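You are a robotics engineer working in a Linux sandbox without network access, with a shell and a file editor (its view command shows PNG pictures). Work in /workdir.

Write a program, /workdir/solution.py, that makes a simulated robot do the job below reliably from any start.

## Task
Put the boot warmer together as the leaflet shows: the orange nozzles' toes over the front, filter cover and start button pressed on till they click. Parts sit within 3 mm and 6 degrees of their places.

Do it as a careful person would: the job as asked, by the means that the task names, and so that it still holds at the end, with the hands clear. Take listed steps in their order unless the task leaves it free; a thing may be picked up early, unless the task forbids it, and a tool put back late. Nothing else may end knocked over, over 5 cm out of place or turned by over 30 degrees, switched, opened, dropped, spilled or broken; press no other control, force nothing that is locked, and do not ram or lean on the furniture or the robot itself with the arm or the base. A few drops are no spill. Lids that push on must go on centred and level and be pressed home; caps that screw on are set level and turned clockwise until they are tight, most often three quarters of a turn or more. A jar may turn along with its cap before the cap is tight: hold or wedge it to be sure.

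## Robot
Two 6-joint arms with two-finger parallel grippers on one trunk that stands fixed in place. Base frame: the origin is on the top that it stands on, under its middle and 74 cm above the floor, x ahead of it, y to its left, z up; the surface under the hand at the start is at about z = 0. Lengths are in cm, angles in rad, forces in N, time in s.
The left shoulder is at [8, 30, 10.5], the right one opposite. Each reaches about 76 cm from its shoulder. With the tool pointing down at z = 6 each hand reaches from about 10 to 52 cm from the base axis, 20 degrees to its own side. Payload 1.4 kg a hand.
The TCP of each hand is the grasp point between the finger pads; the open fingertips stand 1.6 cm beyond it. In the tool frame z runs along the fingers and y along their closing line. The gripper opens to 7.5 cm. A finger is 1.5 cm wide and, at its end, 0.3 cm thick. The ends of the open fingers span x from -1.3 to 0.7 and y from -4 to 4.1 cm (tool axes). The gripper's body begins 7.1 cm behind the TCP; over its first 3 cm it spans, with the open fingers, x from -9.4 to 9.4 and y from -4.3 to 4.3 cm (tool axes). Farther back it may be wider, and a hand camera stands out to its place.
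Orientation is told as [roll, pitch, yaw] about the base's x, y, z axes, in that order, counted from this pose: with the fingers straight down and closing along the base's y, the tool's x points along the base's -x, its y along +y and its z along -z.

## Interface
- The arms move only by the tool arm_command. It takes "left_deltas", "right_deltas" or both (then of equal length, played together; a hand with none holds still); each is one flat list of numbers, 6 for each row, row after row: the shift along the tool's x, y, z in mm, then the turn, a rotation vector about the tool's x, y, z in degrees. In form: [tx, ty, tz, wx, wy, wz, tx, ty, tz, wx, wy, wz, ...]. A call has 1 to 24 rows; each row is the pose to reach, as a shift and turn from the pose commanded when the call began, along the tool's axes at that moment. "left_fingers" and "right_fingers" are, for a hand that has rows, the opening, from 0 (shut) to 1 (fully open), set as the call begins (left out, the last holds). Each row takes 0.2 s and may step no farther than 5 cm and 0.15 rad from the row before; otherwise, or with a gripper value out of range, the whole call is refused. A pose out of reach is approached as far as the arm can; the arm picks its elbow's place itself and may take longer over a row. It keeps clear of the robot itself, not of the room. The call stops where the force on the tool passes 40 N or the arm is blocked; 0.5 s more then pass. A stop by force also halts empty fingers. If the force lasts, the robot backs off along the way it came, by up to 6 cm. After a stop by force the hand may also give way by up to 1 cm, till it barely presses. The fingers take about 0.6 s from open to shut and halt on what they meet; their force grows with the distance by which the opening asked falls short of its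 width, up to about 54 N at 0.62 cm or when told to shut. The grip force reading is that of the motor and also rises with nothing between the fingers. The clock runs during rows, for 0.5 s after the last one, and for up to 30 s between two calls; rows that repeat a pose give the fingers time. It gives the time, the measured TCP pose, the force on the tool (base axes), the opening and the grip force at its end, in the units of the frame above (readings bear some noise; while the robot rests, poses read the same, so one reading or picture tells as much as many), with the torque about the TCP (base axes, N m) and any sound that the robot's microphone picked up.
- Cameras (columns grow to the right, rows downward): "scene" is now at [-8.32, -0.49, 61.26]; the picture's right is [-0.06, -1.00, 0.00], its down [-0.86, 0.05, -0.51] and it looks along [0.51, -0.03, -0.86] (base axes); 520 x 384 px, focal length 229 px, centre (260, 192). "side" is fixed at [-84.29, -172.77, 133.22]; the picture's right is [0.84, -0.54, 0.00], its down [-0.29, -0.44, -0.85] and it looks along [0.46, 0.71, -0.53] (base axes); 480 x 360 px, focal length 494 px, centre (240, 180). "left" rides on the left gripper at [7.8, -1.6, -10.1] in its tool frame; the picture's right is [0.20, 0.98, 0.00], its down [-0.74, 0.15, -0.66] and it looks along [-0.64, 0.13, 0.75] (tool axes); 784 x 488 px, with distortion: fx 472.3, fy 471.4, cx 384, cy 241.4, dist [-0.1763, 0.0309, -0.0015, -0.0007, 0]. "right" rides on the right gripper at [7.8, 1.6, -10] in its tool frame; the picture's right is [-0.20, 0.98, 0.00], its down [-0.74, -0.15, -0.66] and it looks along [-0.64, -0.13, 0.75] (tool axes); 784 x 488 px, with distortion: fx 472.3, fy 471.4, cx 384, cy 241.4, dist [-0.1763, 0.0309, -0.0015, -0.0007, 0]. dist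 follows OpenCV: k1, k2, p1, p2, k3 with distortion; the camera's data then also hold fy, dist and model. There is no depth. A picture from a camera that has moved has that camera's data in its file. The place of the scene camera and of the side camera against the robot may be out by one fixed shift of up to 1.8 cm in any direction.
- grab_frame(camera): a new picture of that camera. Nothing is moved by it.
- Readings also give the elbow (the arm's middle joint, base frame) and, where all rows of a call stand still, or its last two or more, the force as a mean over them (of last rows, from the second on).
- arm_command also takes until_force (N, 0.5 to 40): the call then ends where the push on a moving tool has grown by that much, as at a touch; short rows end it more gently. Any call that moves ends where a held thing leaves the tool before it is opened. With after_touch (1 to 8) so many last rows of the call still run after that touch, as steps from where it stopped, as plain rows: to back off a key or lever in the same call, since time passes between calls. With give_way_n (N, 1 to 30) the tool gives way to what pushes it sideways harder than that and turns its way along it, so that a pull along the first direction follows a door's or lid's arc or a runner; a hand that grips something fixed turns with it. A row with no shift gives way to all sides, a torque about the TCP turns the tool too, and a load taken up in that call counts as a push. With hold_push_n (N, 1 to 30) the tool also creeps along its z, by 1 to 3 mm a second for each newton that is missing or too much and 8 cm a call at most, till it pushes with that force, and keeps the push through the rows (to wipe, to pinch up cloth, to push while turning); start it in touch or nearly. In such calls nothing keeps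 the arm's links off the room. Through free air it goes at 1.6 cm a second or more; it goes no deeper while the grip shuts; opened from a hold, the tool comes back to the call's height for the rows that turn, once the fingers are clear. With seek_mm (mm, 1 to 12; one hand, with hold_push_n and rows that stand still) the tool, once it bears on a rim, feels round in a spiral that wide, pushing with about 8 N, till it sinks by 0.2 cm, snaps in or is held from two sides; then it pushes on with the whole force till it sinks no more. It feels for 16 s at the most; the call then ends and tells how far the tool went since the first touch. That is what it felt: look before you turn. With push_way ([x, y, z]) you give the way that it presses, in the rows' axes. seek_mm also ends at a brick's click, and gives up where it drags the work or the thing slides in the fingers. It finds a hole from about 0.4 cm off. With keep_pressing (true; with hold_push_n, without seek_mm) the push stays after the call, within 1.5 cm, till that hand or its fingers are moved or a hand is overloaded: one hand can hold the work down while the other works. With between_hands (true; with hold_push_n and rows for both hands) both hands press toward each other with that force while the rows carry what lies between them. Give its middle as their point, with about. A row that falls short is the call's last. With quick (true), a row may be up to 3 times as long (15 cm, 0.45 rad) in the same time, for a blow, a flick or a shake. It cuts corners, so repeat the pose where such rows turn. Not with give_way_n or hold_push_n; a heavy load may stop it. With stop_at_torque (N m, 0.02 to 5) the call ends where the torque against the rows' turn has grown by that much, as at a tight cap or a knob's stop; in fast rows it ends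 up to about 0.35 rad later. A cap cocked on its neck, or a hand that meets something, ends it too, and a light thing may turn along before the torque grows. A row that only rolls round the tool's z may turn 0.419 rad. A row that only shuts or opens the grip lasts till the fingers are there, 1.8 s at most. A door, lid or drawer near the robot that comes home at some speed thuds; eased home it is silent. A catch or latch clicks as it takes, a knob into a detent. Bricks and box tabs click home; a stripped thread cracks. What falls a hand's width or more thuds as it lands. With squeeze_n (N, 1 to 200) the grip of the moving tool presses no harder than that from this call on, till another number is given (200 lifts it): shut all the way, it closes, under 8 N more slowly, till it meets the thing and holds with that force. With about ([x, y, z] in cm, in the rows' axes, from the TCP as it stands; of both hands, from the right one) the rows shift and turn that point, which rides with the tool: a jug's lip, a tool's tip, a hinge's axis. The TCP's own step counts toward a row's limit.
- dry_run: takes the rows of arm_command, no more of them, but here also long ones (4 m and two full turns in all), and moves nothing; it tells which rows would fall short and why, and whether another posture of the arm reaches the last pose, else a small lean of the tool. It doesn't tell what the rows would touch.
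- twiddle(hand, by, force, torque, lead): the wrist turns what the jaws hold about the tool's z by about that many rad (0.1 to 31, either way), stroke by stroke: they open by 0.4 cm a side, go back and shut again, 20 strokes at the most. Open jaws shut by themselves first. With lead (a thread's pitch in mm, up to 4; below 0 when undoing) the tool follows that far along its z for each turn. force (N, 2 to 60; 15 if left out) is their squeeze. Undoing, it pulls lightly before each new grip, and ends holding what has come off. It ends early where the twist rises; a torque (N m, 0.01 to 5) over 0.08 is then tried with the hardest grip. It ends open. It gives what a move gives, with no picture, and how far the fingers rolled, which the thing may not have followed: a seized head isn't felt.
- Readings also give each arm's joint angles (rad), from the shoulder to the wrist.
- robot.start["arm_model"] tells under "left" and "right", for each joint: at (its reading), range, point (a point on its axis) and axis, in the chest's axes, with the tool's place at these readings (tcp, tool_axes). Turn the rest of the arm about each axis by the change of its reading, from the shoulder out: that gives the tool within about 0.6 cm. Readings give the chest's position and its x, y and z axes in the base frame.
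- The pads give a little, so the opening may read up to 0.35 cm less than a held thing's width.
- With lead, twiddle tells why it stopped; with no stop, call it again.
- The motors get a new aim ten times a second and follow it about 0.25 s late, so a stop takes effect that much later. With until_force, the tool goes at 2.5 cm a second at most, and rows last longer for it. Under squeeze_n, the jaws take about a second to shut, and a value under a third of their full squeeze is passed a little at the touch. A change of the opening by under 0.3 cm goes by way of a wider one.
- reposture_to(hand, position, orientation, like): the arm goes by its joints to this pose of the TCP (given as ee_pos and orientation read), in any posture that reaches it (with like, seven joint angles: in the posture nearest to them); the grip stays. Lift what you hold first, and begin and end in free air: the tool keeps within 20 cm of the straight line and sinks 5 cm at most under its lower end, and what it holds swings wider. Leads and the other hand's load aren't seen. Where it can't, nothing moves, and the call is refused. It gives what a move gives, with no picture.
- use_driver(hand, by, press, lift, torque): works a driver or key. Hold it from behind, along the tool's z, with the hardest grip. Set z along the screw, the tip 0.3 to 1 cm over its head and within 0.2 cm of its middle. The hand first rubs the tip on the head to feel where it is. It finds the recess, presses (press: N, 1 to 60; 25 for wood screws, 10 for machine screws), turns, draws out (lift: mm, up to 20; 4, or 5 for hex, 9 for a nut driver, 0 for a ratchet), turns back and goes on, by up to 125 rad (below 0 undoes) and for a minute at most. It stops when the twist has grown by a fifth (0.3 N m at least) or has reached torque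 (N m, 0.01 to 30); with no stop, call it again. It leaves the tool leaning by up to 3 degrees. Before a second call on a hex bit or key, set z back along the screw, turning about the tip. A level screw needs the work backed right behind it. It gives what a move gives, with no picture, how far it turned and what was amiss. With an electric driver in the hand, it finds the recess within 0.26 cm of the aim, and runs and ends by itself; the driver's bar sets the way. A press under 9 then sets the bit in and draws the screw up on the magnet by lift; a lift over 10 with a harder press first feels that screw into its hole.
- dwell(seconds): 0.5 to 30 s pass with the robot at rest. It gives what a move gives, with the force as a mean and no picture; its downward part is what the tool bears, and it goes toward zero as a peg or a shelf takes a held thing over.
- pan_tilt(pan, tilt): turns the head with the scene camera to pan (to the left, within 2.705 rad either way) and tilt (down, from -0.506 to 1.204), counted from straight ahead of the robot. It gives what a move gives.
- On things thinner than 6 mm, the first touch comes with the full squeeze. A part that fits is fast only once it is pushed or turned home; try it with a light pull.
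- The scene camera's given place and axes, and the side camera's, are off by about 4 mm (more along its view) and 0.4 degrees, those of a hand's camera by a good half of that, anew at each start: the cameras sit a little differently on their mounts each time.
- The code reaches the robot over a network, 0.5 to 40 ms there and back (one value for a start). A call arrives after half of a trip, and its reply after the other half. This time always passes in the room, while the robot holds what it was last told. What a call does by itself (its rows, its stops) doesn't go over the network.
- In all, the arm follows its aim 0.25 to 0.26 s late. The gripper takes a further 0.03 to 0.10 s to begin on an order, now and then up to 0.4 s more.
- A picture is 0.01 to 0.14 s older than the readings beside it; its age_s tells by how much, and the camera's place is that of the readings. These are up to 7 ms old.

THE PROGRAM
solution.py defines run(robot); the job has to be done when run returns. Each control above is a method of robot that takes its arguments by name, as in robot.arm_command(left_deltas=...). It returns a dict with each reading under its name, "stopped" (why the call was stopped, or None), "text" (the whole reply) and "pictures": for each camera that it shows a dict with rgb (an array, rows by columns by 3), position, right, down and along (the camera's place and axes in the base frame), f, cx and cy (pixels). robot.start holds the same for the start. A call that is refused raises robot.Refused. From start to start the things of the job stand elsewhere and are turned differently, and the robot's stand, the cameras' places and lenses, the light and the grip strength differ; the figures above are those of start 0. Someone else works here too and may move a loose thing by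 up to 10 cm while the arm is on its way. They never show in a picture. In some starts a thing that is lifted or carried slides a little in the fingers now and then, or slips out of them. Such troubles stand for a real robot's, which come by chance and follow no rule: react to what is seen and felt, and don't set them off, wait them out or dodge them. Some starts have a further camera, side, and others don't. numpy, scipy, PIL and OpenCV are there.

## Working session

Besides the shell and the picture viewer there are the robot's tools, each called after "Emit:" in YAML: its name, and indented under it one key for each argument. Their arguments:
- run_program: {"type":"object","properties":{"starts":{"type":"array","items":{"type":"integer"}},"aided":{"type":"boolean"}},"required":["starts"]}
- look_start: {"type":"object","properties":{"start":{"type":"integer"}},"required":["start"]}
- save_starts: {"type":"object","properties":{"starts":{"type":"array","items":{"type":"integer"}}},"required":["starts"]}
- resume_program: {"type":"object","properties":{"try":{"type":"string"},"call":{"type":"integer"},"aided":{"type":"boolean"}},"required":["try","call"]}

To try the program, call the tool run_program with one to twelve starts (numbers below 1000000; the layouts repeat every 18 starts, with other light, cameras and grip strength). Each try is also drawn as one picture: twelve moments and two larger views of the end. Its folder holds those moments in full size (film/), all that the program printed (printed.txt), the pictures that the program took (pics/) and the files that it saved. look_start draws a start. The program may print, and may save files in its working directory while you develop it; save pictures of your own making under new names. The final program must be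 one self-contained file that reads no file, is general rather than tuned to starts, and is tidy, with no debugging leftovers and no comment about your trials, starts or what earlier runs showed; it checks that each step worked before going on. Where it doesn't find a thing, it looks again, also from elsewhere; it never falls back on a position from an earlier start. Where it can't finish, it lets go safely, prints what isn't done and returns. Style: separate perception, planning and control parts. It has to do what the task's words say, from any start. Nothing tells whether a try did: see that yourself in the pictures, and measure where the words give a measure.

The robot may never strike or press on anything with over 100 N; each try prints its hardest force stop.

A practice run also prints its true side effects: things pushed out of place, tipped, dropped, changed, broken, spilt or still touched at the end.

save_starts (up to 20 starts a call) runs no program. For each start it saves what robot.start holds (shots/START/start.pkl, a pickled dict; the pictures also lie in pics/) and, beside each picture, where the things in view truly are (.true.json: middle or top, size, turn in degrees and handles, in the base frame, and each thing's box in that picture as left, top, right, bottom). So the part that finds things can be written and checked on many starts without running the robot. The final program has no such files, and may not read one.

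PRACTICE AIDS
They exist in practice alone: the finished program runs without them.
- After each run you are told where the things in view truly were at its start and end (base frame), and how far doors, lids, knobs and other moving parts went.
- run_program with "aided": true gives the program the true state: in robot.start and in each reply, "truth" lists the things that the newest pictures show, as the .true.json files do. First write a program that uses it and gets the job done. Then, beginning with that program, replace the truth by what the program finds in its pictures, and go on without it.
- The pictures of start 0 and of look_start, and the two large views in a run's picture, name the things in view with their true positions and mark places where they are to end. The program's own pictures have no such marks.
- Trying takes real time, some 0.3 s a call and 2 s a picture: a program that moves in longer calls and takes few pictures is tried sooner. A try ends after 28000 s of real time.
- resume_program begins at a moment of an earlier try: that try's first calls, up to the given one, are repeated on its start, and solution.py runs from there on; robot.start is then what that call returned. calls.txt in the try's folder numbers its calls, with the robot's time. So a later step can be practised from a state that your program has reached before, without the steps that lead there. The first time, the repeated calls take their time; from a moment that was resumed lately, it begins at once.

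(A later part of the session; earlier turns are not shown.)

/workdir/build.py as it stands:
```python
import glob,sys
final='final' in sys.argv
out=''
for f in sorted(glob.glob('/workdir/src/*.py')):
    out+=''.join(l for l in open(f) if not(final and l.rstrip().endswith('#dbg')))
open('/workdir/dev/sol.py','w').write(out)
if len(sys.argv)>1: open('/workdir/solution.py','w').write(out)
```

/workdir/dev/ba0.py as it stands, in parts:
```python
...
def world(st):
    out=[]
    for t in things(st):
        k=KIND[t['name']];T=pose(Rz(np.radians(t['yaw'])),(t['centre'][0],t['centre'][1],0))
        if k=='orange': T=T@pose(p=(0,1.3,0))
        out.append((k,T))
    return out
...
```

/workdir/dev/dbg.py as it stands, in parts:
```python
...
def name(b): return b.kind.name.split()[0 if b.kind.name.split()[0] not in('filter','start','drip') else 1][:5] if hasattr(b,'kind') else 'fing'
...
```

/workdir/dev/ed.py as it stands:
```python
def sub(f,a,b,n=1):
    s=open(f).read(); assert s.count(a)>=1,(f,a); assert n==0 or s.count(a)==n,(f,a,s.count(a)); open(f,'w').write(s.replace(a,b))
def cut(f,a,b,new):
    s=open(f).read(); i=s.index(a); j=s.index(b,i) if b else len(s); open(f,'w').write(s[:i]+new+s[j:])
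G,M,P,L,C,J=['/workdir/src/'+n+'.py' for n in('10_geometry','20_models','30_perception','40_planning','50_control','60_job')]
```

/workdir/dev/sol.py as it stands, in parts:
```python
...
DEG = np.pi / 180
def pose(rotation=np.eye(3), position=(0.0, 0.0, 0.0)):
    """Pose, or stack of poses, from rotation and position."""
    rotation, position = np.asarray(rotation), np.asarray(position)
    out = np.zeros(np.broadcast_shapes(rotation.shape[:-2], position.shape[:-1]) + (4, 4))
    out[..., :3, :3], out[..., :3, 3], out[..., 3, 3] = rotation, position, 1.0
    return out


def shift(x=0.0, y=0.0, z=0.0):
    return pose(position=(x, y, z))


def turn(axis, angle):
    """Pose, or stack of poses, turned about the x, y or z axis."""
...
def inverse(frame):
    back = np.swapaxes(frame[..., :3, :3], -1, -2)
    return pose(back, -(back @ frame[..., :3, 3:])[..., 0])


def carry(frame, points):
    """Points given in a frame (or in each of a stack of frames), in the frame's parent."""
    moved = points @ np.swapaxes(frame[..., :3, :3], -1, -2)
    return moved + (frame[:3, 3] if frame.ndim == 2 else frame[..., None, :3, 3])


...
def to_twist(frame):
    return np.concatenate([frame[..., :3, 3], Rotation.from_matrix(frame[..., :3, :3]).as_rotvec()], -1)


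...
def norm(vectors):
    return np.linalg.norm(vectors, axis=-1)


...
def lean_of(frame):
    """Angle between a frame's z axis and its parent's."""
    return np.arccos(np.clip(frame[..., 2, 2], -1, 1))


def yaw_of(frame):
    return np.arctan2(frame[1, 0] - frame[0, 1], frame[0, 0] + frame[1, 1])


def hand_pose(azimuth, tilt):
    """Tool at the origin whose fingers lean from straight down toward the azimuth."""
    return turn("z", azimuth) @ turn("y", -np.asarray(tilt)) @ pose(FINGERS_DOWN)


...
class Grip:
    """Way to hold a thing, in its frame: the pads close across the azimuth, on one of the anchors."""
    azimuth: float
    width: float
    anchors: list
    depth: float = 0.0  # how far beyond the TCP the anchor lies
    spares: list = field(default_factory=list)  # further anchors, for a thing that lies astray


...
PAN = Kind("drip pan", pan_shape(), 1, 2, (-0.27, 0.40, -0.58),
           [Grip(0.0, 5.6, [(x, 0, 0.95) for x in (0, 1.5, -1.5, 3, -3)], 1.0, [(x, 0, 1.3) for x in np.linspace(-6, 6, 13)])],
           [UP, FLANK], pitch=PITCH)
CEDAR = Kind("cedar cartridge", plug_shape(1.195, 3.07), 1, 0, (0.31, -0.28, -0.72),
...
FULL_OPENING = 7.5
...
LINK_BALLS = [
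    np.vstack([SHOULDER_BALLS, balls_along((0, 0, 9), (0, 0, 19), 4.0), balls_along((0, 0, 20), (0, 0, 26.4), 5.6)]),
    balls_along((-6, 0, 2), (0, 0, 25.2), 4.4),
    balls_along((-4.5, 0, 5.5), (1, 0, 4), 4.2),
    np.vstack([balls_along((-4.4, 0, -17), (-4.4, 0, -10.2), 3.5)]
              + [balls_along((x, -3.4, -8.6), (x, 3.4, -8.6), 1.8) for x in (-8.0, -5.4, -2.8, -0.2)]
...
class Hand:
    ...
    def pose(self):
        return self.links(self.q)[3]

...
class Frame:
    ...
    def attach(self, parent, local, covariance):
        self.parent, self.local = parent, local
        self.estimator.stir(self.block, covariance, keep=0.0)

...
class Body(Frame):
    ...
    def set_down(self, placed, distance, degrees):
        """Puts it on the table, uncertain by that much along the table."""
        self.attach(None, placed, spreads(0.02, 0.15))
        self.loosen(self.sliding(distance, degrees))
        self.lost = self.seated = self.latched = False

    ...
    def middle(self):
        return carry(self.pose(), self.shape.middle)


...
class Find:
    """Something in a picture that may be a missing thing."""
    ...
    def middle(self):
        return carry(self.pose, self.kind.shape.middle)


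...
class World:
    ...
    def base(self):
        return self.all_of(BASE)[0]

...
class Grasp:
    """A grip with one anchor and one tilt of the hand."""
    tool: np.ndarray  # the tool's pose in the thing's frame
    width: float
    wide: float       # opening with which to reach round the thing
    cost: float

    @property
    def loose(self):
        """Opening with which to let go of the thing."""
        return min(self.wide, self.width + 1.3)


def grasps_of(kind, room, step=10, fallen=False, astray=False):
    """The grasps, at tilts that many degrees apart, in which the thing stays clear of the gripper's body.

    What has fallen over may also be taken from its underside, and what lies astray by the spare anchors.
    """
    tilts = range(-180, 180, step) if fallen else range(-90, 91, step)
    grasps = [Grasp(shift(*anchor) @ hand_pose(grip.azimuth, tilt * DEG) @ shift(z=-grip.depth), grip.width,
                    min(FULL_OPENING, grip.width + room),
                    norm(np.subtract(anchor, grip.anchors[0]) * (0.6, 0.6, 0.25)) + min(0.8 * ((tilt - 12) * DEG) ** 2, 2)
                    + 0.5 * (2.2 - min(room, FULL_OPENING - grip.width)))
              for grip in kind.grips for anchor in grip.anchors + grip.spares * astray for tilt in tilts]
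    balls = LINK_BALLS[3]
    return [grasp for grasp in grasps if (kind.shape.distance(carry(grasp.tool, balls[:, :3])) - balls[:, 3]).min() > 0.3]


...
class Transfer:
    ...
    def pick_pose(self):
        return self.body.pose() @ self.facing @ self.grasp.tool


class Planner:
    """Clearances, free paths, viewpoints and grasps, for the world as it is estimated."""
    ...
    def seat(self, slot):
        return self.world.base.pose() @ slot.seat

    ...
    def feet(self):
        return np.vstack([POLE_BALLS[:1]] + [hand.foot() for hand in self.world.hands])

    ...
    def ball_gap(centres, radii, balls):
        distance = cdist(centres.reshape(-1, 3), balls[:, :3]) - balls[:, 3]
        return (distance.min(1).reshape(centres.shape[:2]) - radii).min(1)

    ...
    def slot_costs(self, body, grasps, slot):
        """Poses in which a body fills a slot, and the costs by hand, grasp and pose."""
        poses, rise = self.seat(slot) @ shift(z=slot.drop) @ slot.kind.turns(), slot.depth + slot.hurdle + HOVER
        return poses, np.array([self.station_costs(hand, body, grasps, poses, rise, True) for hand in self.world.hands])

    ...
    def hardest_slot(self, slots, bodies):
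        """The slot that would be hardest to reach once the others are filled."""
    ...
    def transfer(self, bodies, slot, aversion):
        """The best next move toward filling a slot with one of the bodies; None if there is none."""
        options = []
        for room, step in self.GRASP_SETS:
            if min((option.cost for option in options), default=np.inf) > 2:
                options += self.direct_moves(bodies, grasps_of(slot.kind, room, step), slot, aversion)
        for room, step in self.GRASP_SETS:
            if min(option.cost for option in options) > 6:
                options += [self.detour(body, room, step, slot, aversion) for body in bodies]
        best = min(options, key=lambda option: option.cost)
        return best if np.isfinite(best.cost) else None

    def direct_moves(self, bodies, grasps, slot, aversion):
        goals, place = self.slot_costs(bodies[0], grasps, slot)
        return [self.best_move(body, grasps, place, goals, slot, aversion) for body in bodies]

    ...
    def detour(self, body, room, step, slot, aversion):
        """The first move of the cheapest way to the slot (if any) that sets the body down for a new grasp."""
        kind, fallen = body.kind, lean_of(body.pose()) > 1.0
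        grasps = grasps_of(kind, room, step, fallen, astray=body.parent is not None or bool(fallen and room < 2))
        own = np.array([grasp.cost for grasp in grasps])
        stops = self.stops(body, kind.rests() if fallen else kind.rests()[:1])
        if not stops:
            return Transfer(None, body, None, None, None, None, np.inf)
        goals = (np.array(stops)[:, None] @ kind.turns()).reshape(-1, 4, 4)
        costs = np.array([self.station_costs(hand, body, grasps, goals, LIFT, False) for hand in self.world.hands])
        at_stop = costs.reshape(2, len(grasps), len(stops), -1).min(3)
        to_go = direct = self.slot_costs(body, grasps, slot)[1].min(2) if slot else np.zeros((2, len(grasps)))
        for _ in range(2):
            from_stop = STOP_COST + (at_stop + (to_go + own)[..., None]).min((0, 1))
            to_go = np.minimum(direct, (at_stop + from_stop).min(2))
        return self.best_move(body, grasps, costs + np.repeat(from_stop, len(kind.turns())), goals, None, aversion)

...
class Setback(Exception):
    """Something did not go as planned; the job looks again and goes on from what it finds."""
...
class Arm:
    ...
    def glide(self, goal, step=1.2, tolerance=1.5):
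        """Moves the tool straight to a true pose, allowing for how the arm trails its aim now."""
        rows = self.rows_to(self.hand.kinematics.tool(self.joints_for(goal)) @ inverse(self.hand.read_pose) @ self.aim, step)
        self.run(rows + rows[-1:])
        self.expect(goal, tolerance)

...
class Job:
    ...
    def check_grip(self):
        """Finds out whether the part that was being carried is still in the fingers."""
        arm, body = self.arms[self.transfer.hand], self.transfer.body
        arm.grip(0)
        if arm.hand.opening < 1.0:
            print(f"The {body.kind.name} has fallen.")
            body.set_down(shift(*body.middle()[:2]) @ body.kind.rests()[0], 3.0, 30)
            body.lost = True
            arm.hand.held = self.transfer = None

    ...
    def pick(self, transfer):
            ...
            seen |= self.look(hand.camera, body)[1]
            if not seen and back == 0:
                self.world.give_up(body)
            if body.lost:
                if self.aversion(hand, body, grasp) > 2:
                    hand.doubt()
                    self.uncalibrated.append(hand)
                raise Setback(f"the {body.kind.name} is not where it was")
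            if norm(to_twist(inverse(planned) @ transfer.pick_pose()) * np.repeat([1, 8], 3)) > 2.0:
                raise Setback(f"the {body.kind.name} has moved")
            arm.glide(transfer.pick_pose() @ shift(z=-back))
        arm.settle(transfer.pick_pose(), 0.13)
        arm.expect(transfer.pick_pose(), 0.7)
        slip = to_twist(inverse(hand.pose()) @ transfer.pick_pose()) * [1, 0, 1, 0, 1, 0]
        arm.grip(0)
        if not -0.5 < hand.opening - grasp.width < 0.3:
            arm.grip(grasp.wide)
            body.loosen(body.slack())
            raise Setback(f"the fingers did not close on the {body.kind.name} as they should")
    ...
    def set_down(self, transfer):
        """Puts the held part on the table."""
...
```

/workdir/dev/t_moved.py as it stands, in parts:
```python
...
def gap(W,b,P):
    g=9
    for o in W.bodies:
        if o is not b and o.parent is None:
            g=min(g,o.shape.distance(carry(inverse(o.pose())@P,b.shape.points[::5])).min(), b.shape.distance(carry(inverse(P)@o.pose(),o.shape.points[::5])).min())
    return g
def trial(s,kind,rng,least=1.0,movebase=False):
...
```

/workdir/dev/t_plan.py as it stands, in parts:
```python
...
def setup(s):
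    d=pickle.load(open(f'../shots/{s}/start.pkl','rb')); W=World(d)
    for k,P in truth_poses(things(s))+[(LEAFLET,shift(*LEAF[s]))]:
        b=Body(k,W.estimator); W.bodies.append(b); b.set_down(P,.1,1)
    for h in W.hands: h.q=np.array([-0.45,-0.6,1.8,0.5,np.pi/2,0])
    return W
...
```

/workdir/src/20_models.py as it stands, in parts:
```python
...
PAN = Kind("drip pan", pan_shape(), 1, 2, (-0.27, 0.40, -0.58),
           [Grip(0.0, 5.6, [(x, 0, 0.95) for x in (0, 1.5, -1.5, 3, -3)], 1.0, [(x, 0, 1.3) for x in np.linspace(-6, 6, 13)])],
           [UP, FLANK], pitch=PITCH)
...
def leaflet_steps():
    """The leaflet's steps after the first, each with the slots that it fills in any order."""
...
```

```bash
cd /workdir; sed -n 480,920p src/30_perception.py
```

```text
        points, normals = shape.points[samples[chosen]], normals[chosen]
        covariance = covariance + 1e-9 * np.eye(6)
        prior, mean, scatter = np.linalg.inv(covariance), np.zeros(6), covariance
        for step in [b for b in (8.0, 5.0, 3.0) if b < blur] + [2.0, 1.2]:
            twists = self.random.multivariate_normal(mean, scatter, 1500 if blur > 8 else 600, method="eigh")
            twists[0] = mean
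            pixels = self.picture.project(carry(placed @ from_twist(twists), points))
            scores = self.picture.edginess(pixels, normals, step).mean(1) - 0.003 * (twists @ prior * twists).sum(1)
            best = twists[np.argsort(-scores)[:len(twists) // 22]]
            mean, scatter = best[:len(best) // 3].mean(0), 1.2 * np.cov(best.T) + 1e-4 * covariance
        return mean

    def fit(self, shape, expected, covariance, screens):
        """Fits a shape, expected at a pose in the camera's frame, to the edges; None if it is out of view."""
        placed = expected
        samples, shown = self.outline(shape, placed, screens)
        if len(samples) < 12:
            return None
        rates = self.pixel_rates(shape, placed, samples, self.trace(shape, placed, samples)[1])
        doubt = np.sqrt(np.percentile((rates @ covariance * rates).sum(1), 80))
        if doubt > 1.8:
            placed = expected @ from_twist(self.explore(shape, placed, samples, covariance, doubt))
        for number, sigma in enumerate((2.5, 2.0, 1.5, 1.2, 1.2)):
            if number in (0, 2):
                samples, shown = self.outline(shape, placed, screens)
                if len(samples) < 12:
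                    return None
            pixels, normals, lengths = self.trace(shape, placed, samples)
            offsets, contrast = self.picture.nearest_edges(pixels, normals, shape.shade[samples], sigma)
            lengths = np.minimum(lengths / 8, 1)
            weights = edge_weight(offsets, contrast, sigma) * lengths / 1.2 ** 2
            rates = self.pixel_rates(shape, placed, samples, normals)
            information, pull = rates.T @ (rates * weights[:, None]), rates.T @ (offsets * weights)
            twist = to_twist(inverse(expected) @ placed)
            step = np.linalg.solve(np.eye(6) + covariance @ information, covariance @ pull - twist)
            placed, pull = placed @ from_twist(step), pull - information @ step
        on_edge = contrast ** 4 / (contrast ** 4 + 0.014 ** 4) / (1 + (offsets / 1.1) ** 4)
        return Match(placed, information, pull, float(on_edge @ lengths / lengths.sum()), shown)

    def likeness(self, colour, pixels, fallen=False, shaded=False):
        """How well these pixels suit a colour given against the table's, from 0 to 1.

        What has fallen catches more light; white, and what may be in the hand's shadow, can be much darker.
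        """
        if self.colours is None:
            logs = np.log(cv2.GaussianBlur(self.picture.rgb, (0, 0), 0.8) + 8)
            colours = np.dstack([logs[..., 0] - logs[..., 1], logs[..., 2] - logs[..., 1], logs.mean(2)])
            self.colours = colours - self.table_colour(colours)
        scatter = np.array([0.09, 0.09, 0.36 + 0.14 * fallen]) + np.array([0.2, 0.2, 0.25]) * norm(np.array(colour[:2]))
        offsets = self.colours[self.picture.cells(pixels)] - colour - 0.2 * fallen * UP
        offsets[..., 2] -= np.clip(offsets[..., 2], -0.7 * (shaded or colour[2] > 0), 0)
        return np.exp(-0.5 * norm(offsets / scatter) ** 2)

    def table_colour(self, colours):
        points = carry(inverse(self.camera.pose()), box(np.arange(5, 52), np.arange(-45, 46), [0]))
        shown = self.in_view(points, self.screens(None))
        seen = colours[self.picture.cells(self.picture.project(points[shown]))] if shown.sum() > 30 else colours.reshape(-1, 3)
        low, high = np.percentile(seen[:, 2], (50, 90))
        return np.median(seen[(seen[:, 2] >= low) & (seen[:, 2] <= high)], 0)

    def colour_match(self, kind, placed, screens, shaded=False):
        """How well the colour within the outline suits a kind; None if too little of it is in view."""
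        shape = kind.shape
        inner = carry(placed, shape.middle + 0.7 * (shape.skin - shape.middle))
        shown, fallen = self.in_view(inner, screens), lean_of(self.camera.pose() @ placed) > 0.5
        if shown.mean() < 0.25:
            return None
        return self.likeness(kind.colour, self.picture.project(inner[shown]), fallen, shaded).mean()

    def has_colour(self, body, match):
        """Whether the colour within a match does not speak against the body."""
        colour = self.colour_match(body.kind, match.pose, self.screens(body), self.camera is not self.world.scene_camera)
        return colour is None or colour > 0.07

    def coarseness(self, placed):
        """Size of a pixel at a pose in the camera's frame."""
        return norm(placed[:3, 3]) / self.picture.focal[0]

    def on_table(self, kind, placed, screens):
        """Whether what surrounds a thing at this pose in the room has the table's colour."""
        x, y, _ = carry(placed, kind.shape.middle)
        around = carry(inverse(self.camera.pose()), ring(kind.shape.radius + 1.5, 0, x, y))
        shown = self.in_view(around, screens)
        return shown.sum() < 8 or np.percentile(self.likeness((0, 0, -0.2), self.picture.project(around[shown])), 70) > 0.3

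    @staticmethod
    def grid_step(kind):
        return float(np.clip(kind.shape.radius / 7, 0.5, 1.3))

    def guesses(self, kind, rest, spots, count):
        """The likeliest poses of a kind that rests in that way on one of the spots."""
        shape, view, step = kind.shape, inverse(self.camera.pose()), self.grid_step(kind)
        middles = carry(view, spots + carry(rest, shape.middle))
        inner = ring(min(0.3 * shape.radius, 0.8 * shape.high[1]), 0, corners=6)
        around = self.picture.project(middles[:, None] + inner @ view[:3, :3].T)
        colour = self.likeness(kind.colour, around, lean_of(rest) > 0.5).mean(1)
        keep = np.nonzero(self.in_view(middles, self.screens(None)) & (colour > 0.12))[0]
        upright_round = kind.symmetry == 0 and abs(rest[2, 2]) > 0.99
        yaws = np.arange(0, 2 * np.pi / max(kind.symmetry * (rest[2, 2] > 0.99), 1), 1.3 * step / shape.radius)
        yaws = np.zeros(1) if upright_round else yaws
        keep = keep[np.argsort(-colour[keep])[:60000 // len(yaws)]]
        if len(keep) == 0:
            return []
        blur = float(np.clip(np.round(0.4 * step * self.picture.focal[0] / np.median(middles[keep, 2])), 1.2, 8.0))
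        poses = pose(position=spots[keep])[:, None] @ turn("z", yaws) @ rest
        scores = np.array([self.template_scores(shape, view @ poses[:, i], blur) for i in range(len(yaws))]).T
        scores += 0.15 * colour[keep, None]
        guesses = []
        while len(guesses) < count and scores.max() > 0:
            spot, yaw = np.unravel_index(np.argmax(scores), scores.shape)
            guesses.append(poses[spot, yaw])
            near = norm(spots[keep] - spots[keep[spot]]) < max(1.5, 0.25 * shape.radius)
            scores[np.ix_(near, np.cos(yaws - yaws[yaw]) > 0.7)] = 0
        return guesses

    def template_scores(self, shape, poses, blur):
        ways = unit(inverse(poses)[:, :3, 3] - shape.middle)
        sectors = np.round(np.c_[np.arctan2(ways[:, 1], ways[:, 0]), np.arcsin(ways[:, 2])] / (10 * DEG)).astype(int)
        codes = sectors[:, 0] * 100 + sectors[:, 1]
        _, first, which = np.unique(codes, return_index=True, return_inverse=True)
        samples = np.array([shape.template(*sectors[i]) for i in first])[which]
        axes = np.swapaxes(poses[:, :3, :3], 1, 2)
        pixels, normals, _ = self.picture.trace(shape.points[samples] @ axes + poses[:, None, :3, 3], shape.steps[samples] @ axes)
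        return self.picture.edginess(pixels, normals, blur).mean(1)

    def rate(self, kind, guess, slack, screens):
        """Fits a kind near a pose in the room, with a slack along the room's axes; returns the merit and the match."""
        slack = reframe(slack, pose(guess[:3, :3].T, kind.shape.middle))
        match = self.fit(kind.shape, inverse(self.camera.pose()) @ guess, slack, screens)
        colour = self.colour_match(kind, match.pose, screens) if match else None
        if colour is None:
            return 0.0, None
        by_shape = np.clip(1 - 2.2 * self.coarseness(match.pose), 0.45, 0.8)
        dbg.candidate(kind, guess, match, colour, match.support * min(1, by_shape + colour) * min(1, 0.3 + match.shown))  #dbg
        return match.support * min(1, by_shape + colour) * min(1, 0.3 + match.shown), match

    def find_on_table(self, kind, rests):
        """Candidates for a kind that rests on the table in one of these ways."""
        finds, screens, step = [], self.screens(None), self.grid_step(kind)
        spots = box(*(np.arange(*span, step) for span in TABLE), [0])
        slack = spreads(step * np.array([0.8, 0.8, 0.24]), (0.4, 0.4, 75 * step / kind.shape.radius))
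        for rest in rests:
            for guess in self.guesses(kind, rest, spots, 4 + 3 * kind.count):
                merit, match = self.rate(kind, guess, slack, screens)
                if match and self.on_table(kind, guess, screens):
                    found = self.camera.pose() @ match.pose
                    level = turn("z", yaw_of(found @ inverse(guess))) @ guess
                    level[:2, 3] = found[:2, 3]
                    finds.append(Find(kind, merit, level, match))
        return finds

    def find_on_base(self, kind, seats):
        """Candidates for a kind that has fallen on the base, against it or into one of the seats.

        With so many poses to choose from, a chance match is likelier, so their merit is marked down.
        """
        base, screens, step = self.world.base, self.screens(None), self.grid_step(kind)
        spots = box(np.arange(-19, 19, step), np.arange(-13, 13, step), [0])
        spots[:, 2] = np.where((np.abs(spots) < BASE.shape.high + 1).all(1), DECK + 0.8, 0.5)
        slack = spreads((0.7, 0.7, 1.2), (10, 10, 75 * step / kind.shape.radius))
        rated = [self.rate(kind, guess, slack, screens) for rest in kind.rests(propped=True)
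                 for guess in self.guesses(kind, rest, carry(base.pose(), spots), 3)]
        rated += [self.rate(kind, base.pose() @ seat @ shift(z=height), share * slack, screens)
                  for seat in seats for height, share in ((0, 0.02), (1, 0.3), (2, 1.0))]
        placed = [(merit, self.camera.pose() @ match.pose, match) for merit, match in rated if match]
        return [Find(kind, merit - 0.03 - 0.02 * lean_of(found), found, match, base) for merit, found, match in placed]


class World:
    """What is known of the room: the arms, the cameras and the things."""

    GOOD_SUPPORT, FAIR_SUPPORT, POOR_SUPPORT = 0.72, 0.55, 0.42
    GOOD_MERIT, FAIR_MERIT = 0.68, 0.45

    def __init__(self, start):
        self.estimator = Filter()
        self.hands = [Hand(name, start, self.estimator) for name in ("left", "right")]
        self.scene_camera = SceneCamera(self.estimator)
        self.plates = [Plate(hand) for hand in self.hands]
        self.bodies = []
        self.steps = leaflet_steps()
        self.slots = [slot for step in self.steps for slot in step]
        self.phantoms = []  # kind and place of what a close look did not bear out

    def other(self, hand):
        return self.hands[1 - self.hands.index(hand)]

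    def all_of(self, kind):
        return [body for body in self.bodies if body.kind is kind]

    @property
    def base(self):
        return self.all_of(BASE)[0]

    def on_base(self):
        return [body for body in self.bodies if isinstance(body.parent, Body)]

    def adrift(self, kind):
        """The things of a kind that are lost, and neither held nor taken to be on their seats."""
        return [body for body in self.all_of(kind) if body.lost and not body.seated and body.parent not in self.hands]

    def doubted(self):
        """The things that are due for a close look, those that have just turned up first."""
        return sorted((body for body in self.bodies if body.doubted), key=lambda body: body.lost)

    def missing(self):
        """The kinds of which not all are accounted for."""
        return [kind for kind in KINDS if len(self.all_of(kind)) - len(self.adrift(kind)) < kind.count]

    def give_up(self, body):
        """Takes it that a close look has not borne a body out."""
        body.lost = True
        self.phantoms.append((body.kind, body.middle()))

    def disproofs(self, kind, point):
        """How often a close look has not found that kind at a point."""
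        return sum(what is kind and norm(spot - point) < 1.5 for what, spot in self.phantoms)

    def sight(self, camera, data):
        picture = Picture(data)
        camera.take(picture)
        return Sight(picture, camera, self)

    def match(self, sight, thing, extra=0.0):
        """Fits a thing within its uncertainty; a search that ends clearly worse than it began is undone."""
        expected, floor, screens = inverse(sight.camera.pose()) @ thing.pose(), self.floor(sight, thing), sight.screens(thing)
        found = sight.fit(thing.shape, expected, self.estimator.uncertainty(thing, sight.camera) + extra + floor, screens)
        plain = sight.fit(thing.shape, expected, floor, screens) if found and found.support < 0.85 else None
        return plain if plain and plain.support > max(found.support + 0.08, 0.65) else found

    def floor(self, sight, thing):
        """What a picture cannot tell of a thing's pose, however clear its edges."""
        eye = inverse(thing.pose()) @ sight.camera.pose()
        ray = thing.shape.middle - eye[:3, 3]
        floor = spreads(0.01 + 0.15 * norm(ray) / sight.picture.focal[0], 0.1)
        floor[:3, :3] += np.outer(ray, ray) * (0.012 / thing.shape.radius) ** 2
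        return floor

    def fuse(self, sight, thing, match):
        self.estimator.fuse(thing, sight.camera, match, self.floor(sight, thing))

    def refresh(self, sight, subject=None):
        """Refines all that a picture shows, the biggest first; tells whether it shows the subject."""
        eye = sight.camera.pose()[:3, 3]
        bodies = sorted((body for body in self.bodies if body.kind is not LEAFLET),
                        key=lambda body: -body.shape.radius / norm(body.middle() - eye))
        if sight.camera is not self.scene_camera and not self.bears_out(sight, bodies):
            dbg.log("DOUBT", sight.camera.name)  #dbg
            sight.camera.parent.doubt()
        seen = [body for body in bodies if self.track(sight, body, body is subject)]
        self.drop_doubles()
        return subject in seen and not subject.lost

    def drop_doubles(self):
        """Where two bodies have been fitted to one thing, one that lies loose is in truth elsewhere."""
        for first, second in itertools.permutations(self.bodies, 2):
            if first.kind is second.kind and second.parent is None and not first.lost:
                second.lost |= norm(first.middle() - second.middle()) < 2.5

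    def bears_out(self, sight, bodies):
        """Whether a picture agrees with the things on the table; if not, its camera is not where it seems."""
        votes = []
        for body in bodies:
            match = self.match(sight, body) if body.parent is None and not body.lost else None
            if match and match.shown > 0.4:
                votes.append(match.support > 0.65)
            if votes.count(True) == 2 or votes.count(False) == 2:
                break
        return votes.count(False) < 2

    def track(self, sight, body, closely):
        """Refines a body's pose and tells whether it was seen; it may have moved a little, or be lost."""
        match, slack = self.match(sight, body), None
        if match is None or isinstance(body.parent, Body) and body.parent.lost:
            return False
        held = body.parent in self.hands
        clear_view = match.shown > 0.15 if closely else match.shown > 0.4 and not held
        if clear_view and (closely or not body.seated):
            match, slack = self.rematch(sight, body, match, (0.9, 0.7) if closely else (0.75, 0.6), 0.65)
        elif held and match.shown > 0.25 and sight.camera is not self.scene_camera:
            match, slack = self.rematch(sight, body, match, (0.7,), 0.9)
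        if body.kind.pitch and match.shown > 0.5 and match.support < 0.88:
            match = self.realign(sight, body, match)
        dbg.tracked(sight, body, match, slack)  #dbg
        if body.seated and clear_view and match.support < self.GOOD_SUPPORT:
            body.lost |= not sight.has_colour(body, match)
        if match.support < (self.GOOD_SUPPORT if body.lost else self.FAIR_SUPPORT):
            body.lost |= clear_view and (closely or match.support < self.POOR_SUPPORT)
            return False
        if body.lost and not (clear_view and self.can_be(sight, body, match)):
            return False
        if slack is not None:
            body.loosen(slack)
            body.seated = False
        at_rest = body.parent is None and slack is None and not body.lost and body.kind is not BASE
        if not (at_rest and sight.camera is self.scene_camera):  # the same view would only repeat its errors
            self.fuse(sight, body, match)
        body.lost = False
        return True

    def rematch(self, sight, body, match, enough, least):
        """A clearly better match, near or farther off, with the slack that it takes; else the given one.

        Each search is made unless the support is enough for it, and its match must have the least support.
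        """
        taken, expected = None, carry(match.pose, body.shape.skin)
        for slack, support in zip((body.slack(), 9 * body.slack()), enough):
            other = self.match(sight, body, slack) if match.support < support else None
            if other is None or other.support < max(match.support + 0.08, least) or other.shown < 0.6 * match.shown:
                continue
            aside = norm(np.cross(unit(expected), carry(other.pose, body.shape.skin))).max()
            if aside > 0.35 if body.seated else self.can_be(sight, body, other):
                match, taken = other, slack
        return match, taken

    def realign(self, sight, body, match):
        """A row of like features also matches one pitch off; moves the body along if that suits clearly better."""
        for step in (shift(x=body.kind.pitch), shift(x=-body.kind.pitch)):
            other = sight.fit(body.shape, match.pose @ step, self.floor(sight, body), sight.screens(body))
            dbg.realigned(sight, body, match, other)  #dbg
            if other and other.support > match.support + 0.11 and other.shown > 0.6 * match.shown:
                body.local, body.seated = body.local @ step, False
                return other
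        return match

    def can_be(self, sight, body, match):
        """Whether a match of a loose body has its colour and a place that is free for it."""
        if body.seated or body.parent in self.hands:
            return True
        placed = sight.camera.pose() @ match.pose
        return sight.has_colour(body, match) and self.has_room(sight, body.kind, placed, body, body.parent is not None)

    def hear(self, hand, sound):
        """A snap latches the part that is nearest to the hand, and a pop undoes that."""
        parts = self.all_of(BUTTON) + self.all_of(COVER)
        for word in re.findall("snap|click|pop", sound) if parts else []:
            min(parts, key=lambda part: norm(part.middle() - hand.pose()[:3, 3])).latched = word != "pop"

    def see_robot(self, sight):
        """Learns how a camera sits from the parts of the robot that it sees."""
        for part in self.plates if sight.camera is self.scene_camera else [Jaws(sight.camera.parent)]:
            match = self.match(sight, part)
            dbg.tracked(sight, part, match)  #dbg
            if match and match.support > self.FAIR_SUPPORT:
                self.estimator.fuse(part, sight.camera, match, spreads(0.06, 0.6))

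    def has_room(self, sight, kind, placed, itself=None, on_base=False):
        """Whether a thing can be at this pose: not in another or in line with it, in the robot or behind the leaflet.

        The head's camera is not believed where a close look has found nothing.
        """
        skin, middle, eye = carry(placed, kind.shape.skin), carry(placed, kind.shape.middle), sight.camera.pose()[:3, 3]
        if sight.camera is self.scene_camera and self.disproofs(kind, middle):
            return False
        balls = np.vstack([POLE_BALLS[:1]] + [hand.foot() for hand in self.hands])
        if (norm(skin[:, None] - balls[:, :3]) < balls[:, 3] - 2).any():
            return False
        for leaflet in self.all_of(LEAFLET):
            x, y, z = carry(inverse(leaflet.pose()), skin).T
            if ((x > 0.5 + z) & (np.abs(y) < leaflet.shape.high[1])).any():
                return False
        others = [body for body in self.bodies if body.located and body.kind is not LEAFLET
                  and (itself is None or itself not in (body, body.parent))]
        if any(body.kind is kind and norm(np.cross(unit(middle - eye), body.middle() - eye)) < 1.5 for body in others):
            return False
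        cores = [(body.shape, carry(inverse(body.pose()), (skin + middle) / 2)) for body in others]
        if on_base:
            return all(shape.distance(core).mean() > -0.6 for shape, core in cores)
        return all(shape.box_distance(core).min() > 0 for shape, core in cores)

    def admits(self, sight, find):
        return find.kind in self.missing() and self.has_room(sight, find.kind, find.pose, on_base=find.base is not None)

    def discover(self, sight, caution=0.45):
        """Looks through a picture for what is missing, and returns the doubtful finds.

        What was seen before may have fallen over, or on the base. The coarser a find's pixels,
        the more caution asks of it.
        """
        for kinds in ([BASE], [LEAFLET, PAN], KINDS[3:], KINDS[2:]):
            finds = []
            for kind in filter(kinds.__contains__, self.missing()):
                finds += sight.find_on_table(kind, kind.rests() if self.adrift(kind) else kind.rests()[:1])
                if kind.grips and self.adrift(kind) and self.base.located and sight.camera is not self.scene_camera:
                    finds += sight.find_on_base(kind, [slot.seat for slot in self.slots if slot.kind is kind and not slot.part])
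            for find in sorted(finds, key=lambda find: -find.merit):
                coarseness = sight.coarseness(find.match.pose) * min(1, 6 / find.kind.shape.radius)
                enough = self.GOOD_MERIT + caution * coarseness + 0.05 * self.disproofs(find.kind, find.middle())
                if find.merit > enough and self.admits(sight, find):
                    self.adopt(sight, find)
        return [find for find in finds if find.merit > self.FAIR_MERIT and self.admits(sight, find)]

    def adopt(self, sight, find):
        if self.adrift(find.kind):
            body = min(self.adrift(find.kind), key=lambda body: norm(body.middle() - find.middle()))
            body.doubted = find.base is not None or lean_of(find.pose) > 0.1
        else:
            body = Body(find.kind, self.estimator)
            self.bodies.append(body)
        body.set_down(find.pose, 3.0, 10)
        if find.base:
            body.attach(find.base, inverse(find.base.pose()) @ find.pose, spreads(3.0, 10))
        self.fuse(sight, body, find.match)
        doubt = sight.coarseness(find.match.pose) + 2 * (1 - find.match.support * find.match.shown)
        body.loosen(body.slack() if find.base else body.sliding(doubt, 20 * doubt / find.kind.shape.radius))


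class SearchMap:
    """Where on the table or on the base the missing things are likeliest to be."""

    def __init__(self, world, overview):
        self.spots = box(np.arange(0, 64, 2.5), np.arange(-66, 67, 2.5), [1.5])
        self.chance = np.where(overview.shows(self.spots), 0.1, 1.0)
        adrift = [body for kind in KINDS for body in world.adrift(kind)]
        for body in world.bodies:
            local = carry(inverse(body.pose()), self.spots)
            if body in adrift:
                self.chance += 3 * self.around(body.middle(), 9)
            elif body.kind is LEAFLET:
                self.chance[(local[:, 0] > 0) & (np.abs(local[:, 1]) < body.shape.high[1])] = 0
            elif body.kind is BASE:
                deck = body.shape.box_distance(local) < 0.5
                self.spots[deck, 2] = DECK + 2.5
                self.chance[deck] = (self.chance[deck] + 1) * bool(adrift)

    def around(self, point, radius):
        return np.exp(-0.5 * (norm((self.spots - point)[:, :2]) / radius) ** 2)

    def note(self, finds, weight):
        """Raises the chances at doubtful finds."""
        for find in finds:
            self.chance = np.maximum(self.chance, weight * find.merit ** 3 * self.around(find.middle(), 2.5))

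    def best_spot(self):
        spot = self.spots[np.argmax(np.exp(-0.5 * (cdist(self.spots, self.spots) / 7) ** 2) @ self.chance)]
        self.chance[norm(self.spots - spot) < 9] *= 0.2
        return spot

    def rule_out(self, sight):
        self.chance[sight.shows(self.spots) & (norm(self.spots - sight.camera.pose()[:3, 3]) < 50)] *= 0.1
```

```bash
cd /workdir/dev; cat > /tmp/e.py <<'EOF'
from ed import *
# B
sub(M,'''           [Grip(0.0, 5.6, [(x, 0, 0.95) for x in (0, 1.5, -1.5, 3, -3)], 1.0, [(x, 0, 1.3) for x in np.linspace(-6, 6, 13)])],
''','''           [Grip(0.0, 5.6, [(x, 0, 0.95) for x in (0, 1.5, -1.5, 3, -3)], 1.0, [(x, 0, 1.3) for x in np.linspace(-6, 6, 13)]),
            Grip(0.0, 0.25, [], 1.0, [(x, y, 1.4) for x in (0, 2, -2, 4, -4) for y in (2.675, -2.675)])],
''')
sub(M,"spares: list = field(default_factory=list)  # further anchors, for a thing that lies astray","spares: list = field(default_factory=list)  # further anchors, only to move a thing that lies awkwardly")
cut(L,'''    cost: float

    @property
    def loose''','''    @property
    def loose''','''    cost: float
    spare: bool

''')
cut(L,'def grasps_of(','''    balls = LINK_BALLS[3]''','''def grasps_of(kind, room, step=10, fallen=False, spares=False):
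    """The grasps, at tilts that many degrees apart, in which the thing stays clear of the gripper's body.

    What has fallen over may also be taken from its underside.
    """
    tilts = range(-180, 180, step) if fallen else range(-90, 91, step)
    grasps = [Grasp(shift(*anchor) @ hand_pose(grip.azimuth, tilt * DEG) @ shift(z=-grip.depth), grip.width,
                    min(FULL_OPENING, grip.width + room),
                    norm(np.subtract(anchor, (grip.anchors or kind.grips[0].anchors)[0]) * (0.6, 0.6, 0.25))
                    + min(0.8 * ((tilt - 12) * DEG) ** 2, 2) + 0.5 * (2.2 - min(room, FULL_OPENING - grip.width)),
                    anchor in grip.spares)
              for grip in kind.grips for anchor in grip.anchors + grip.spares * spares for tilt in tilts]
''')
sub(L,"grasps_of(kind, room, step, fallen, astray=body.parent is not None or bool(fallen and room < 2))","grasps_of(kind, room, step, fallen, spares=body.parent is not None or room < 2)")
sub(L,'''        to_go = direct = self.slot_costs(body, grasps, slot)[1].min(2) if slot else np.zeros((2, len(grasps)))
''','''        direct = self.slot_costs(body, grasps, slot)[1].min(2) if slot else np.zeros((2, len(grasps)))
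        to_go = direct = np.where([grasp.spare for grasp in grasps], np.inf, direct)
''')
sub(J,"if arm.hand.opening < 1.0:","if arm.hand.opening < min(1.0, self.transfer.grasp.width - 0.5):")
# C
sub(J,'''            if norm(to_twist(inverse(planned) @ transfer.pick_pose()) * np.repeat([1, 8], 3)) > 2.0:
                raise Setback(f"the {body.kind.name} has moved")
''','''            moved = norm(to_twist(inverse(planned) @ transfer.pick_pose()) * np.repeat([1, 8], 3))
            *aside, ahead = (inverse(hand.pose()) @ transfer.pick_pose())[:3, 3]
            dbg.log(f"  pick moved {moved:.2f} aside {np.hypot(*aside):.2f} back {back}")  #dbg
            if moved > 2.0 or back == 0 and np.hypot(*aside) > 0.9:
                raise Setback(f"the {body.kind.name} has moved")
            if np.hypot(*aside) > 0.7:
                arm.glide(transfer.pick_pose() @ shift(z=-ahead))
''')
# D
sub(P,"norm(spot - point) < 1.5 for what","norm(spot - point) < max(1.5, 0.3 * kind.shape.radius) for what")
sub(P,"finds.append(Find(kind, merit, level, match))","finds.append(Find(kind, merit - 0.02 * lean_of(level), level, match))")
EOF
python3 /tmp/e.py; cd ..; python3 build.py; grep -n "Grasp(" -r src dev/*.py | grep -v sol.py | grep -v fallback; sed -n 1,60p dev/t_plan.py; grep -n "def lean_of" -A6 src/10_geometry.py
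```

```text
src/40_planning.py:31:    grasps = [Grasp(shift(*anchor) @ hand_pose(grip.azimuth, tilt * DEG) @ shift(z=-grip.depth), grip.width,
from t_det import *
LEAF={0:(55,-12),1:(55,10),2:(55,7),3:(55,3),4:(55,3),5:(56,-14),6:(54,-20),7:(56,7),8:(54,-4),9:(50,-15),10:(54,20),11:(56,-6),12:(55,16),13:(51,-6),14:(49,-7),15:(55,-11),16:(56,-25),17:(55,-9)}
def park(h): return np.array([-0.45*h.kinematics.sense*(-1 if h.name=='left' else 1)*1,-0.6,1.8,0.5,np.pi/2,0])
def setup(s):
    d=pickle.load(open(f'../shots/{s}/start.pkl','rb')); W=World(d)
    for k,P in truth_poses(things(s))+[(LEAFLET,shift(*LEAF[s]))]:
        b=Body(k,W.estimator); W.bodies.append(b); b.set_down(P,.1,1)
    for h in W.hands: h.q=np.array([-0.45,-0.6,1.8,0.5,np.pi/2,0])
    return W
if __name__=='__main__':
  for s in map(int,sys.argv[1:]):
    W=setup(s); PL=Planner(W); out=[]; t0=time.time(); tp=0
    if len(W.bodies)<17: print('only',len(W.bodies))
    for step in leaflet_steps():
        slots=list(step)
        while slots:
            bodies=[b for b in W.bodies if b.parent is None and any(b.kind is sl.kind for sl in slots)]
            if not all(any(b.kind is sl.kind for b in bodies) for sl in slots): out.append('NOPART'); break
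            slot=PL.hardest_slot(slots,bodies)
            T=PL.transfer([b for b in bodies if b.kind is slot.kind],slot,lambda *a:0)
            if T is None: out.append(f'FAIL-{slot.kind.name}'); slots.remove(slot); continue
            h=T.hand; t=time.time(); q0=h.q; h.opening=T.grasp.wide; flag=''
            p=PL.path(h,h.joints(T.pick_pose()@shift(z=-STANDOFF))); flag+='' if p else '!A'
            h.q=h.joints(shift(z=LIFT)@T.pick_pose()); h.held=T.body; h.opening=T.grasp.width; T.body.attach(h,inverse(T.grasp.tool),np.eye(6))
            p=PL.path(h,h.joints(shift(z=(slot.depth+HOVER) if T.slot else LIFT)@T.goal@T.grasp.tool)); flag+='' if p else '!B'
            h.held=None; h.opening=T.grasp.loose; base=W.all_of(BASE)[0]
            if T.slot: T.body.attach(base,inverse(base.pose())@T.goal@shift(z=-slot.drop),np.eye(6)); slot.part=T.body; slots.remove(slot)
            else: T.body.set_down(T.goal,.1,1)
            h.q=h.joints(T.goal@T.grasp.tool@shift(z=-STANDOFF)); p=PL.path(h,q0); flag+='' if p else '!C'; h.q=q0; tp+=time.time()-t
            out.append(f"{slot.kind.name[:3]}{'' if T.slot else '>T'}:{h.name[0]}{np.degrees(np.arccos(-T.grasp.tool[2,2])):.0f}/{T.cost:.1f}{flag}")
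    print(s,f'{time.time()-t0:.0f}s({tp:.0f})',' '.join(out),flush=True)
88:def lean_of(frame):
89-    """Angle between a frame's z axis and its parent's."""
90-    return np.arccos(np.clip(frame[..., 2, 2], -1, 1))
91-
92-
93-def yaw_of(frame):
94-    return np.arctan2(frame[1, 0] - frame[0, 1], frame[0, 0] + frame[1, 1])Traceback (most recent call last):
  File "/tmp/e.py", line 1, in <module>
    from ed import *
ModuleNotFoundError: No module named 'ed'
```

```bash
cd /workdir/dev; PYTHONPATH=. python3 /tmp/e.py; cd ..; python3 build.py; grep -c "spare" dev/sol.py; cd dev; (timeout 550 python3 t_moved.py 1 54 PAN > /tmp/a.txt &  timeout 550 python3 t_moved.py 2 36 PAN:b > /tmp/b.txt; wait); cat /tmp/a.txt /tmp/b.txt
```

```text
13
PAN 0 of 51 room 0 | 
PAN:b 1 of 35 room 1 | 16@38,-3 gap 2.2 base 3.0: roomr10w3.5/4 rooml20w4.0/4 FAIL 160s
```

```bash
cd /workdir/dev; cat > /tmp/t.py <<'EOF'
import t_moved
from t_moved import *
rng=np.random.default_rng(2)
orig=Planner.transfer
calls=[]
class Stop(Exception): pass
def fake(self,bodies,slot,av):
    calls.append((self,bodies,slot)); raise Stop
Planner.transfer=fake
keep=None
for i in range(36):
    try: trial(i%18,PAN,rng,movebase=True)
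    except Stop:
        PL,b,slot=calls[-1]
        if i%18==16: print(i,b[0].middle().round(1),PL.world.base.middle().round(1),np.degrees(yaw_of(PL.world.base.pose())).round(), PL.seat(slot)[:3,3].round(1), [np.round(PL.slot_costs(b[0],grasps_of(PAN,r,s,spares=sp),slot)[1].min((1,2)),1) for r,s,sp in ((2.2,10,False),(1.1,5,False),(1.1,5,True))])
EOF
PYTHONPATH=. python3 /tmp/t.py
```

```text
Traceback (most recent call last):
  File "/tmp/t.py", line 1, in <module>
    import t_moved
  File "/workdir/dev/t_moved.py", line 1, in <module>
    from t_plan import *
  File "/workdir/dev/t_plan.py", line 1, in <module>
    from t_det import *
  File "/workdir/dev/t_det.py", line 1, in <module>
    import sol,pickle,cv2,numpy as np,time,sys,dbg
  File "/workdir/dev/sol.py", line 12, in <module>
    import cv2
ModuleNotFoundError: No module named 'cv2'
```

```bash
cd /workdir/dev; PYTHONPATH=.:$PYTHONPATH python3 /tmp/t.py
```

```text
16 [37.8 -3.1  0.8] [ 33.  -23.3   3.4] -88.0 [ 37.2 -23.2   5. ] [array([inf, 0.2]), array([inf, 0.2]), array([0.1, 0.2])]
34 [37.8 -3.1  0.8] [ 44.7 -23.9   3.4] -89.0 [ 48.9 -23.9   5. ] [array([inf, inf]), array([inf, inf]), array([0.5, 0.7])]
```

```bash
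cd /workdir/dev; cat > t_base.py <<'EOF'
from t_moved import *
rng=np.random.default_rng(int(sys.argv[1])); n=bad=0
for i in range(int(sys.argv[2])):
    s=i%18; W=setup(s); PL=Planner(W); m=W.base
    for _ in range(200):
        a,d=rng.uniform(0,7),rng.uniform(5,10)
        P=shift(d*np.cos(a),d*np.sin(a))@m.pose()@turn('z',rng.normal(0,.07)); sk=carry(P,m.shape.skin)
        if gap(W,m,P)>1 and PL.ball_gap(sk[None],0.,PL.feet())[0]>0 and sk[:,0].max()<64 and sk[:,0].min()>0: break
    else: continue
    m.set_down(P,.1,1); out=[]; n+=1
    for step in leaflet_steps():
        slots=list(step)
        while slots:
            bodies=[b for b in W.bodies if b.parent is None and any(b.kind is sl.kind for sl in slots)]
            sl=PL.hardest_slot(slots,bodies); b=next(b for b in bodies if b.kind is sl.kind)
            if not np.isfinite(PL.slot_costs(b,grasps_of(sl.kind,2.2,10),sl)[1].min()) and not np.isfinite(PL.slot_costs(b,grasps_of(sl.kind,1.1,5),sl)[1].min()):
                out.append(sl.kind.name[:4]+('(spare ok)' if np.isfinite(PL.slot_costs(b,grasps_of(sl.kind,1.1,10,spares=True),sl)[1].min()) else ''))
            b.attach(m,sl.seat,np.eye(6)); slots.remove(sl)
    if out: bad+=1; print(s,m.middle()[:2].round(),np.degrees(yaw_of(m.pose())).round(),out,flush=True)
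print(bad,'of',n)
EOF
(timeout 570 python3 t_base.py 1 54 > /tmp/a.txt & timeout 570 python3 t_base.py 2 54 > /tmp/b.txt; wait); cat /tmp/a.txt /tmp/b.txt
```

```text
8 [25. 12.] 102.0 ['oran']
16 [ 45. -24.] -89.0 ['drip(spare ok)']
```

```bash
cd /workdir; cat /tmp/a.txt /tmp/b.txt; ps aux | grep python | head; grep -n "spare" src/*.py
```

```text
8 [25. 12.] 102.0 ['oran']
16 [ 45. -24.] -89.0 ['drip(spare ok)']
agent    10875  0.0  0.0   4320  2628 ?        S    06:55   0:00 grep python
src/20_models.py:258:    spares: list = field(default_factory=list)  # further anchors, only to move a thing that lies awkwardly
src/20_models.py:301:def round_grip(radius, heights, depth=0.0, spares=()):
src/20_models.py:302:    return [Grip(0.0, 2 * radius, [(0, 0, z) for z in heights], depth, [(0, 0, z) for z in spares])]
src/20_models.py:324:            round_grip(BARREL, (6.3, 4.5), spares=(2.0, 3.2, 7.5)), [SIDE, UP])
src/20_models.py:326:             round_grip(BARREL, (3.5,), spares=(1.5, 4.6)), [SIDE, UP])
src/20_models.py:328:            round_grip(BARREL, (2.2,), spares=(1.1,)), [SIDE, (0.98, 0, 0.21)])
src/30_perception.py:210:        """True frames of the links at these joint readings; the error of the stand spares the upper arm."""
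src/40_planning.py:18:    spare: bool
src/40_planning.py:26:def grasps_of(kind, room, step=10, fallen=False, spares=False):
src/40_planning.py:36:                    anchor in grip.spares)
src/40_planning.py:37:              for grip in kind.grips for anchor in grip.anchors + grip.spares * spares for tilt in tilts]
src/40_planning.py:401:        grasps = grasps_of(kind, room, step, fallen, spares=body.parent is not None or room < 2)
src/40_planning.py:410:        to_go = direct = np.where([grasp.spare for grasp in grasps], np.inf, direct)
```

```bash
cd /workdir/dev; cat > /tmp/e.py <<'EOF'
from ed import *
sub(L,'''                options += [self.detour(body, room, step, slot, aversion) for body in bodies]
''','''                options += [self.detour(body, room, step, slot, aversion) for body in bodies]
        if min(option.cost for option in options) == np.inf:
            options += self.direct_moves(bodies, grasps_of(slot.kind, 1.1, 10, spares=True), slot, aversion)
''')
sub(M,"# further anchors, only to move a thing that lies awkwardly","# further anchors, for when the others will not do")
EOF
PYTHONPATH=.:$PYTHONPATH python3 /tmp/e.py; cd ..; python3 build.py dev; ls dev/exp.py dev/faults.json 2>&1; cd dev; timeout 500 python3 t_plan.py 0 9
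```

```text
ls: cannot access 'dev/exp.py': No such file or directory
ls: cannot access 'dev/faults.json': No such file or directory
0 50s(9) dri:r20/0.3 ced:r20/0.0 air:r20/0.0 fil:r20/0.2 sta:l10/0.3 gre:r20/0.0 gre:r20/0.0 gre:r20/0.1 gre:l30/0.2 tea:r40/0.2 tea:r20/0.2 bla:r30/0.4 bla:l40/0.5 ora>T:l10/3.5 ora:l50/0.5 ora>T:r0/4.1 ora:r40/0.9
9 30s(7) dri:l30/0.6 air:r10/0.7 ced:r30/0.2 fil:r10/0.1 sta:l30/0.3 gre:r20/0.0 gre:r20/0.1 gre:r30/0.3 gre:l20/1.8 tea:r30/0.1 tea:r40/0.5 bla:r30/0.1 bla:l30/0.1 ora:r40/0.3 ora:l50/1.2
```

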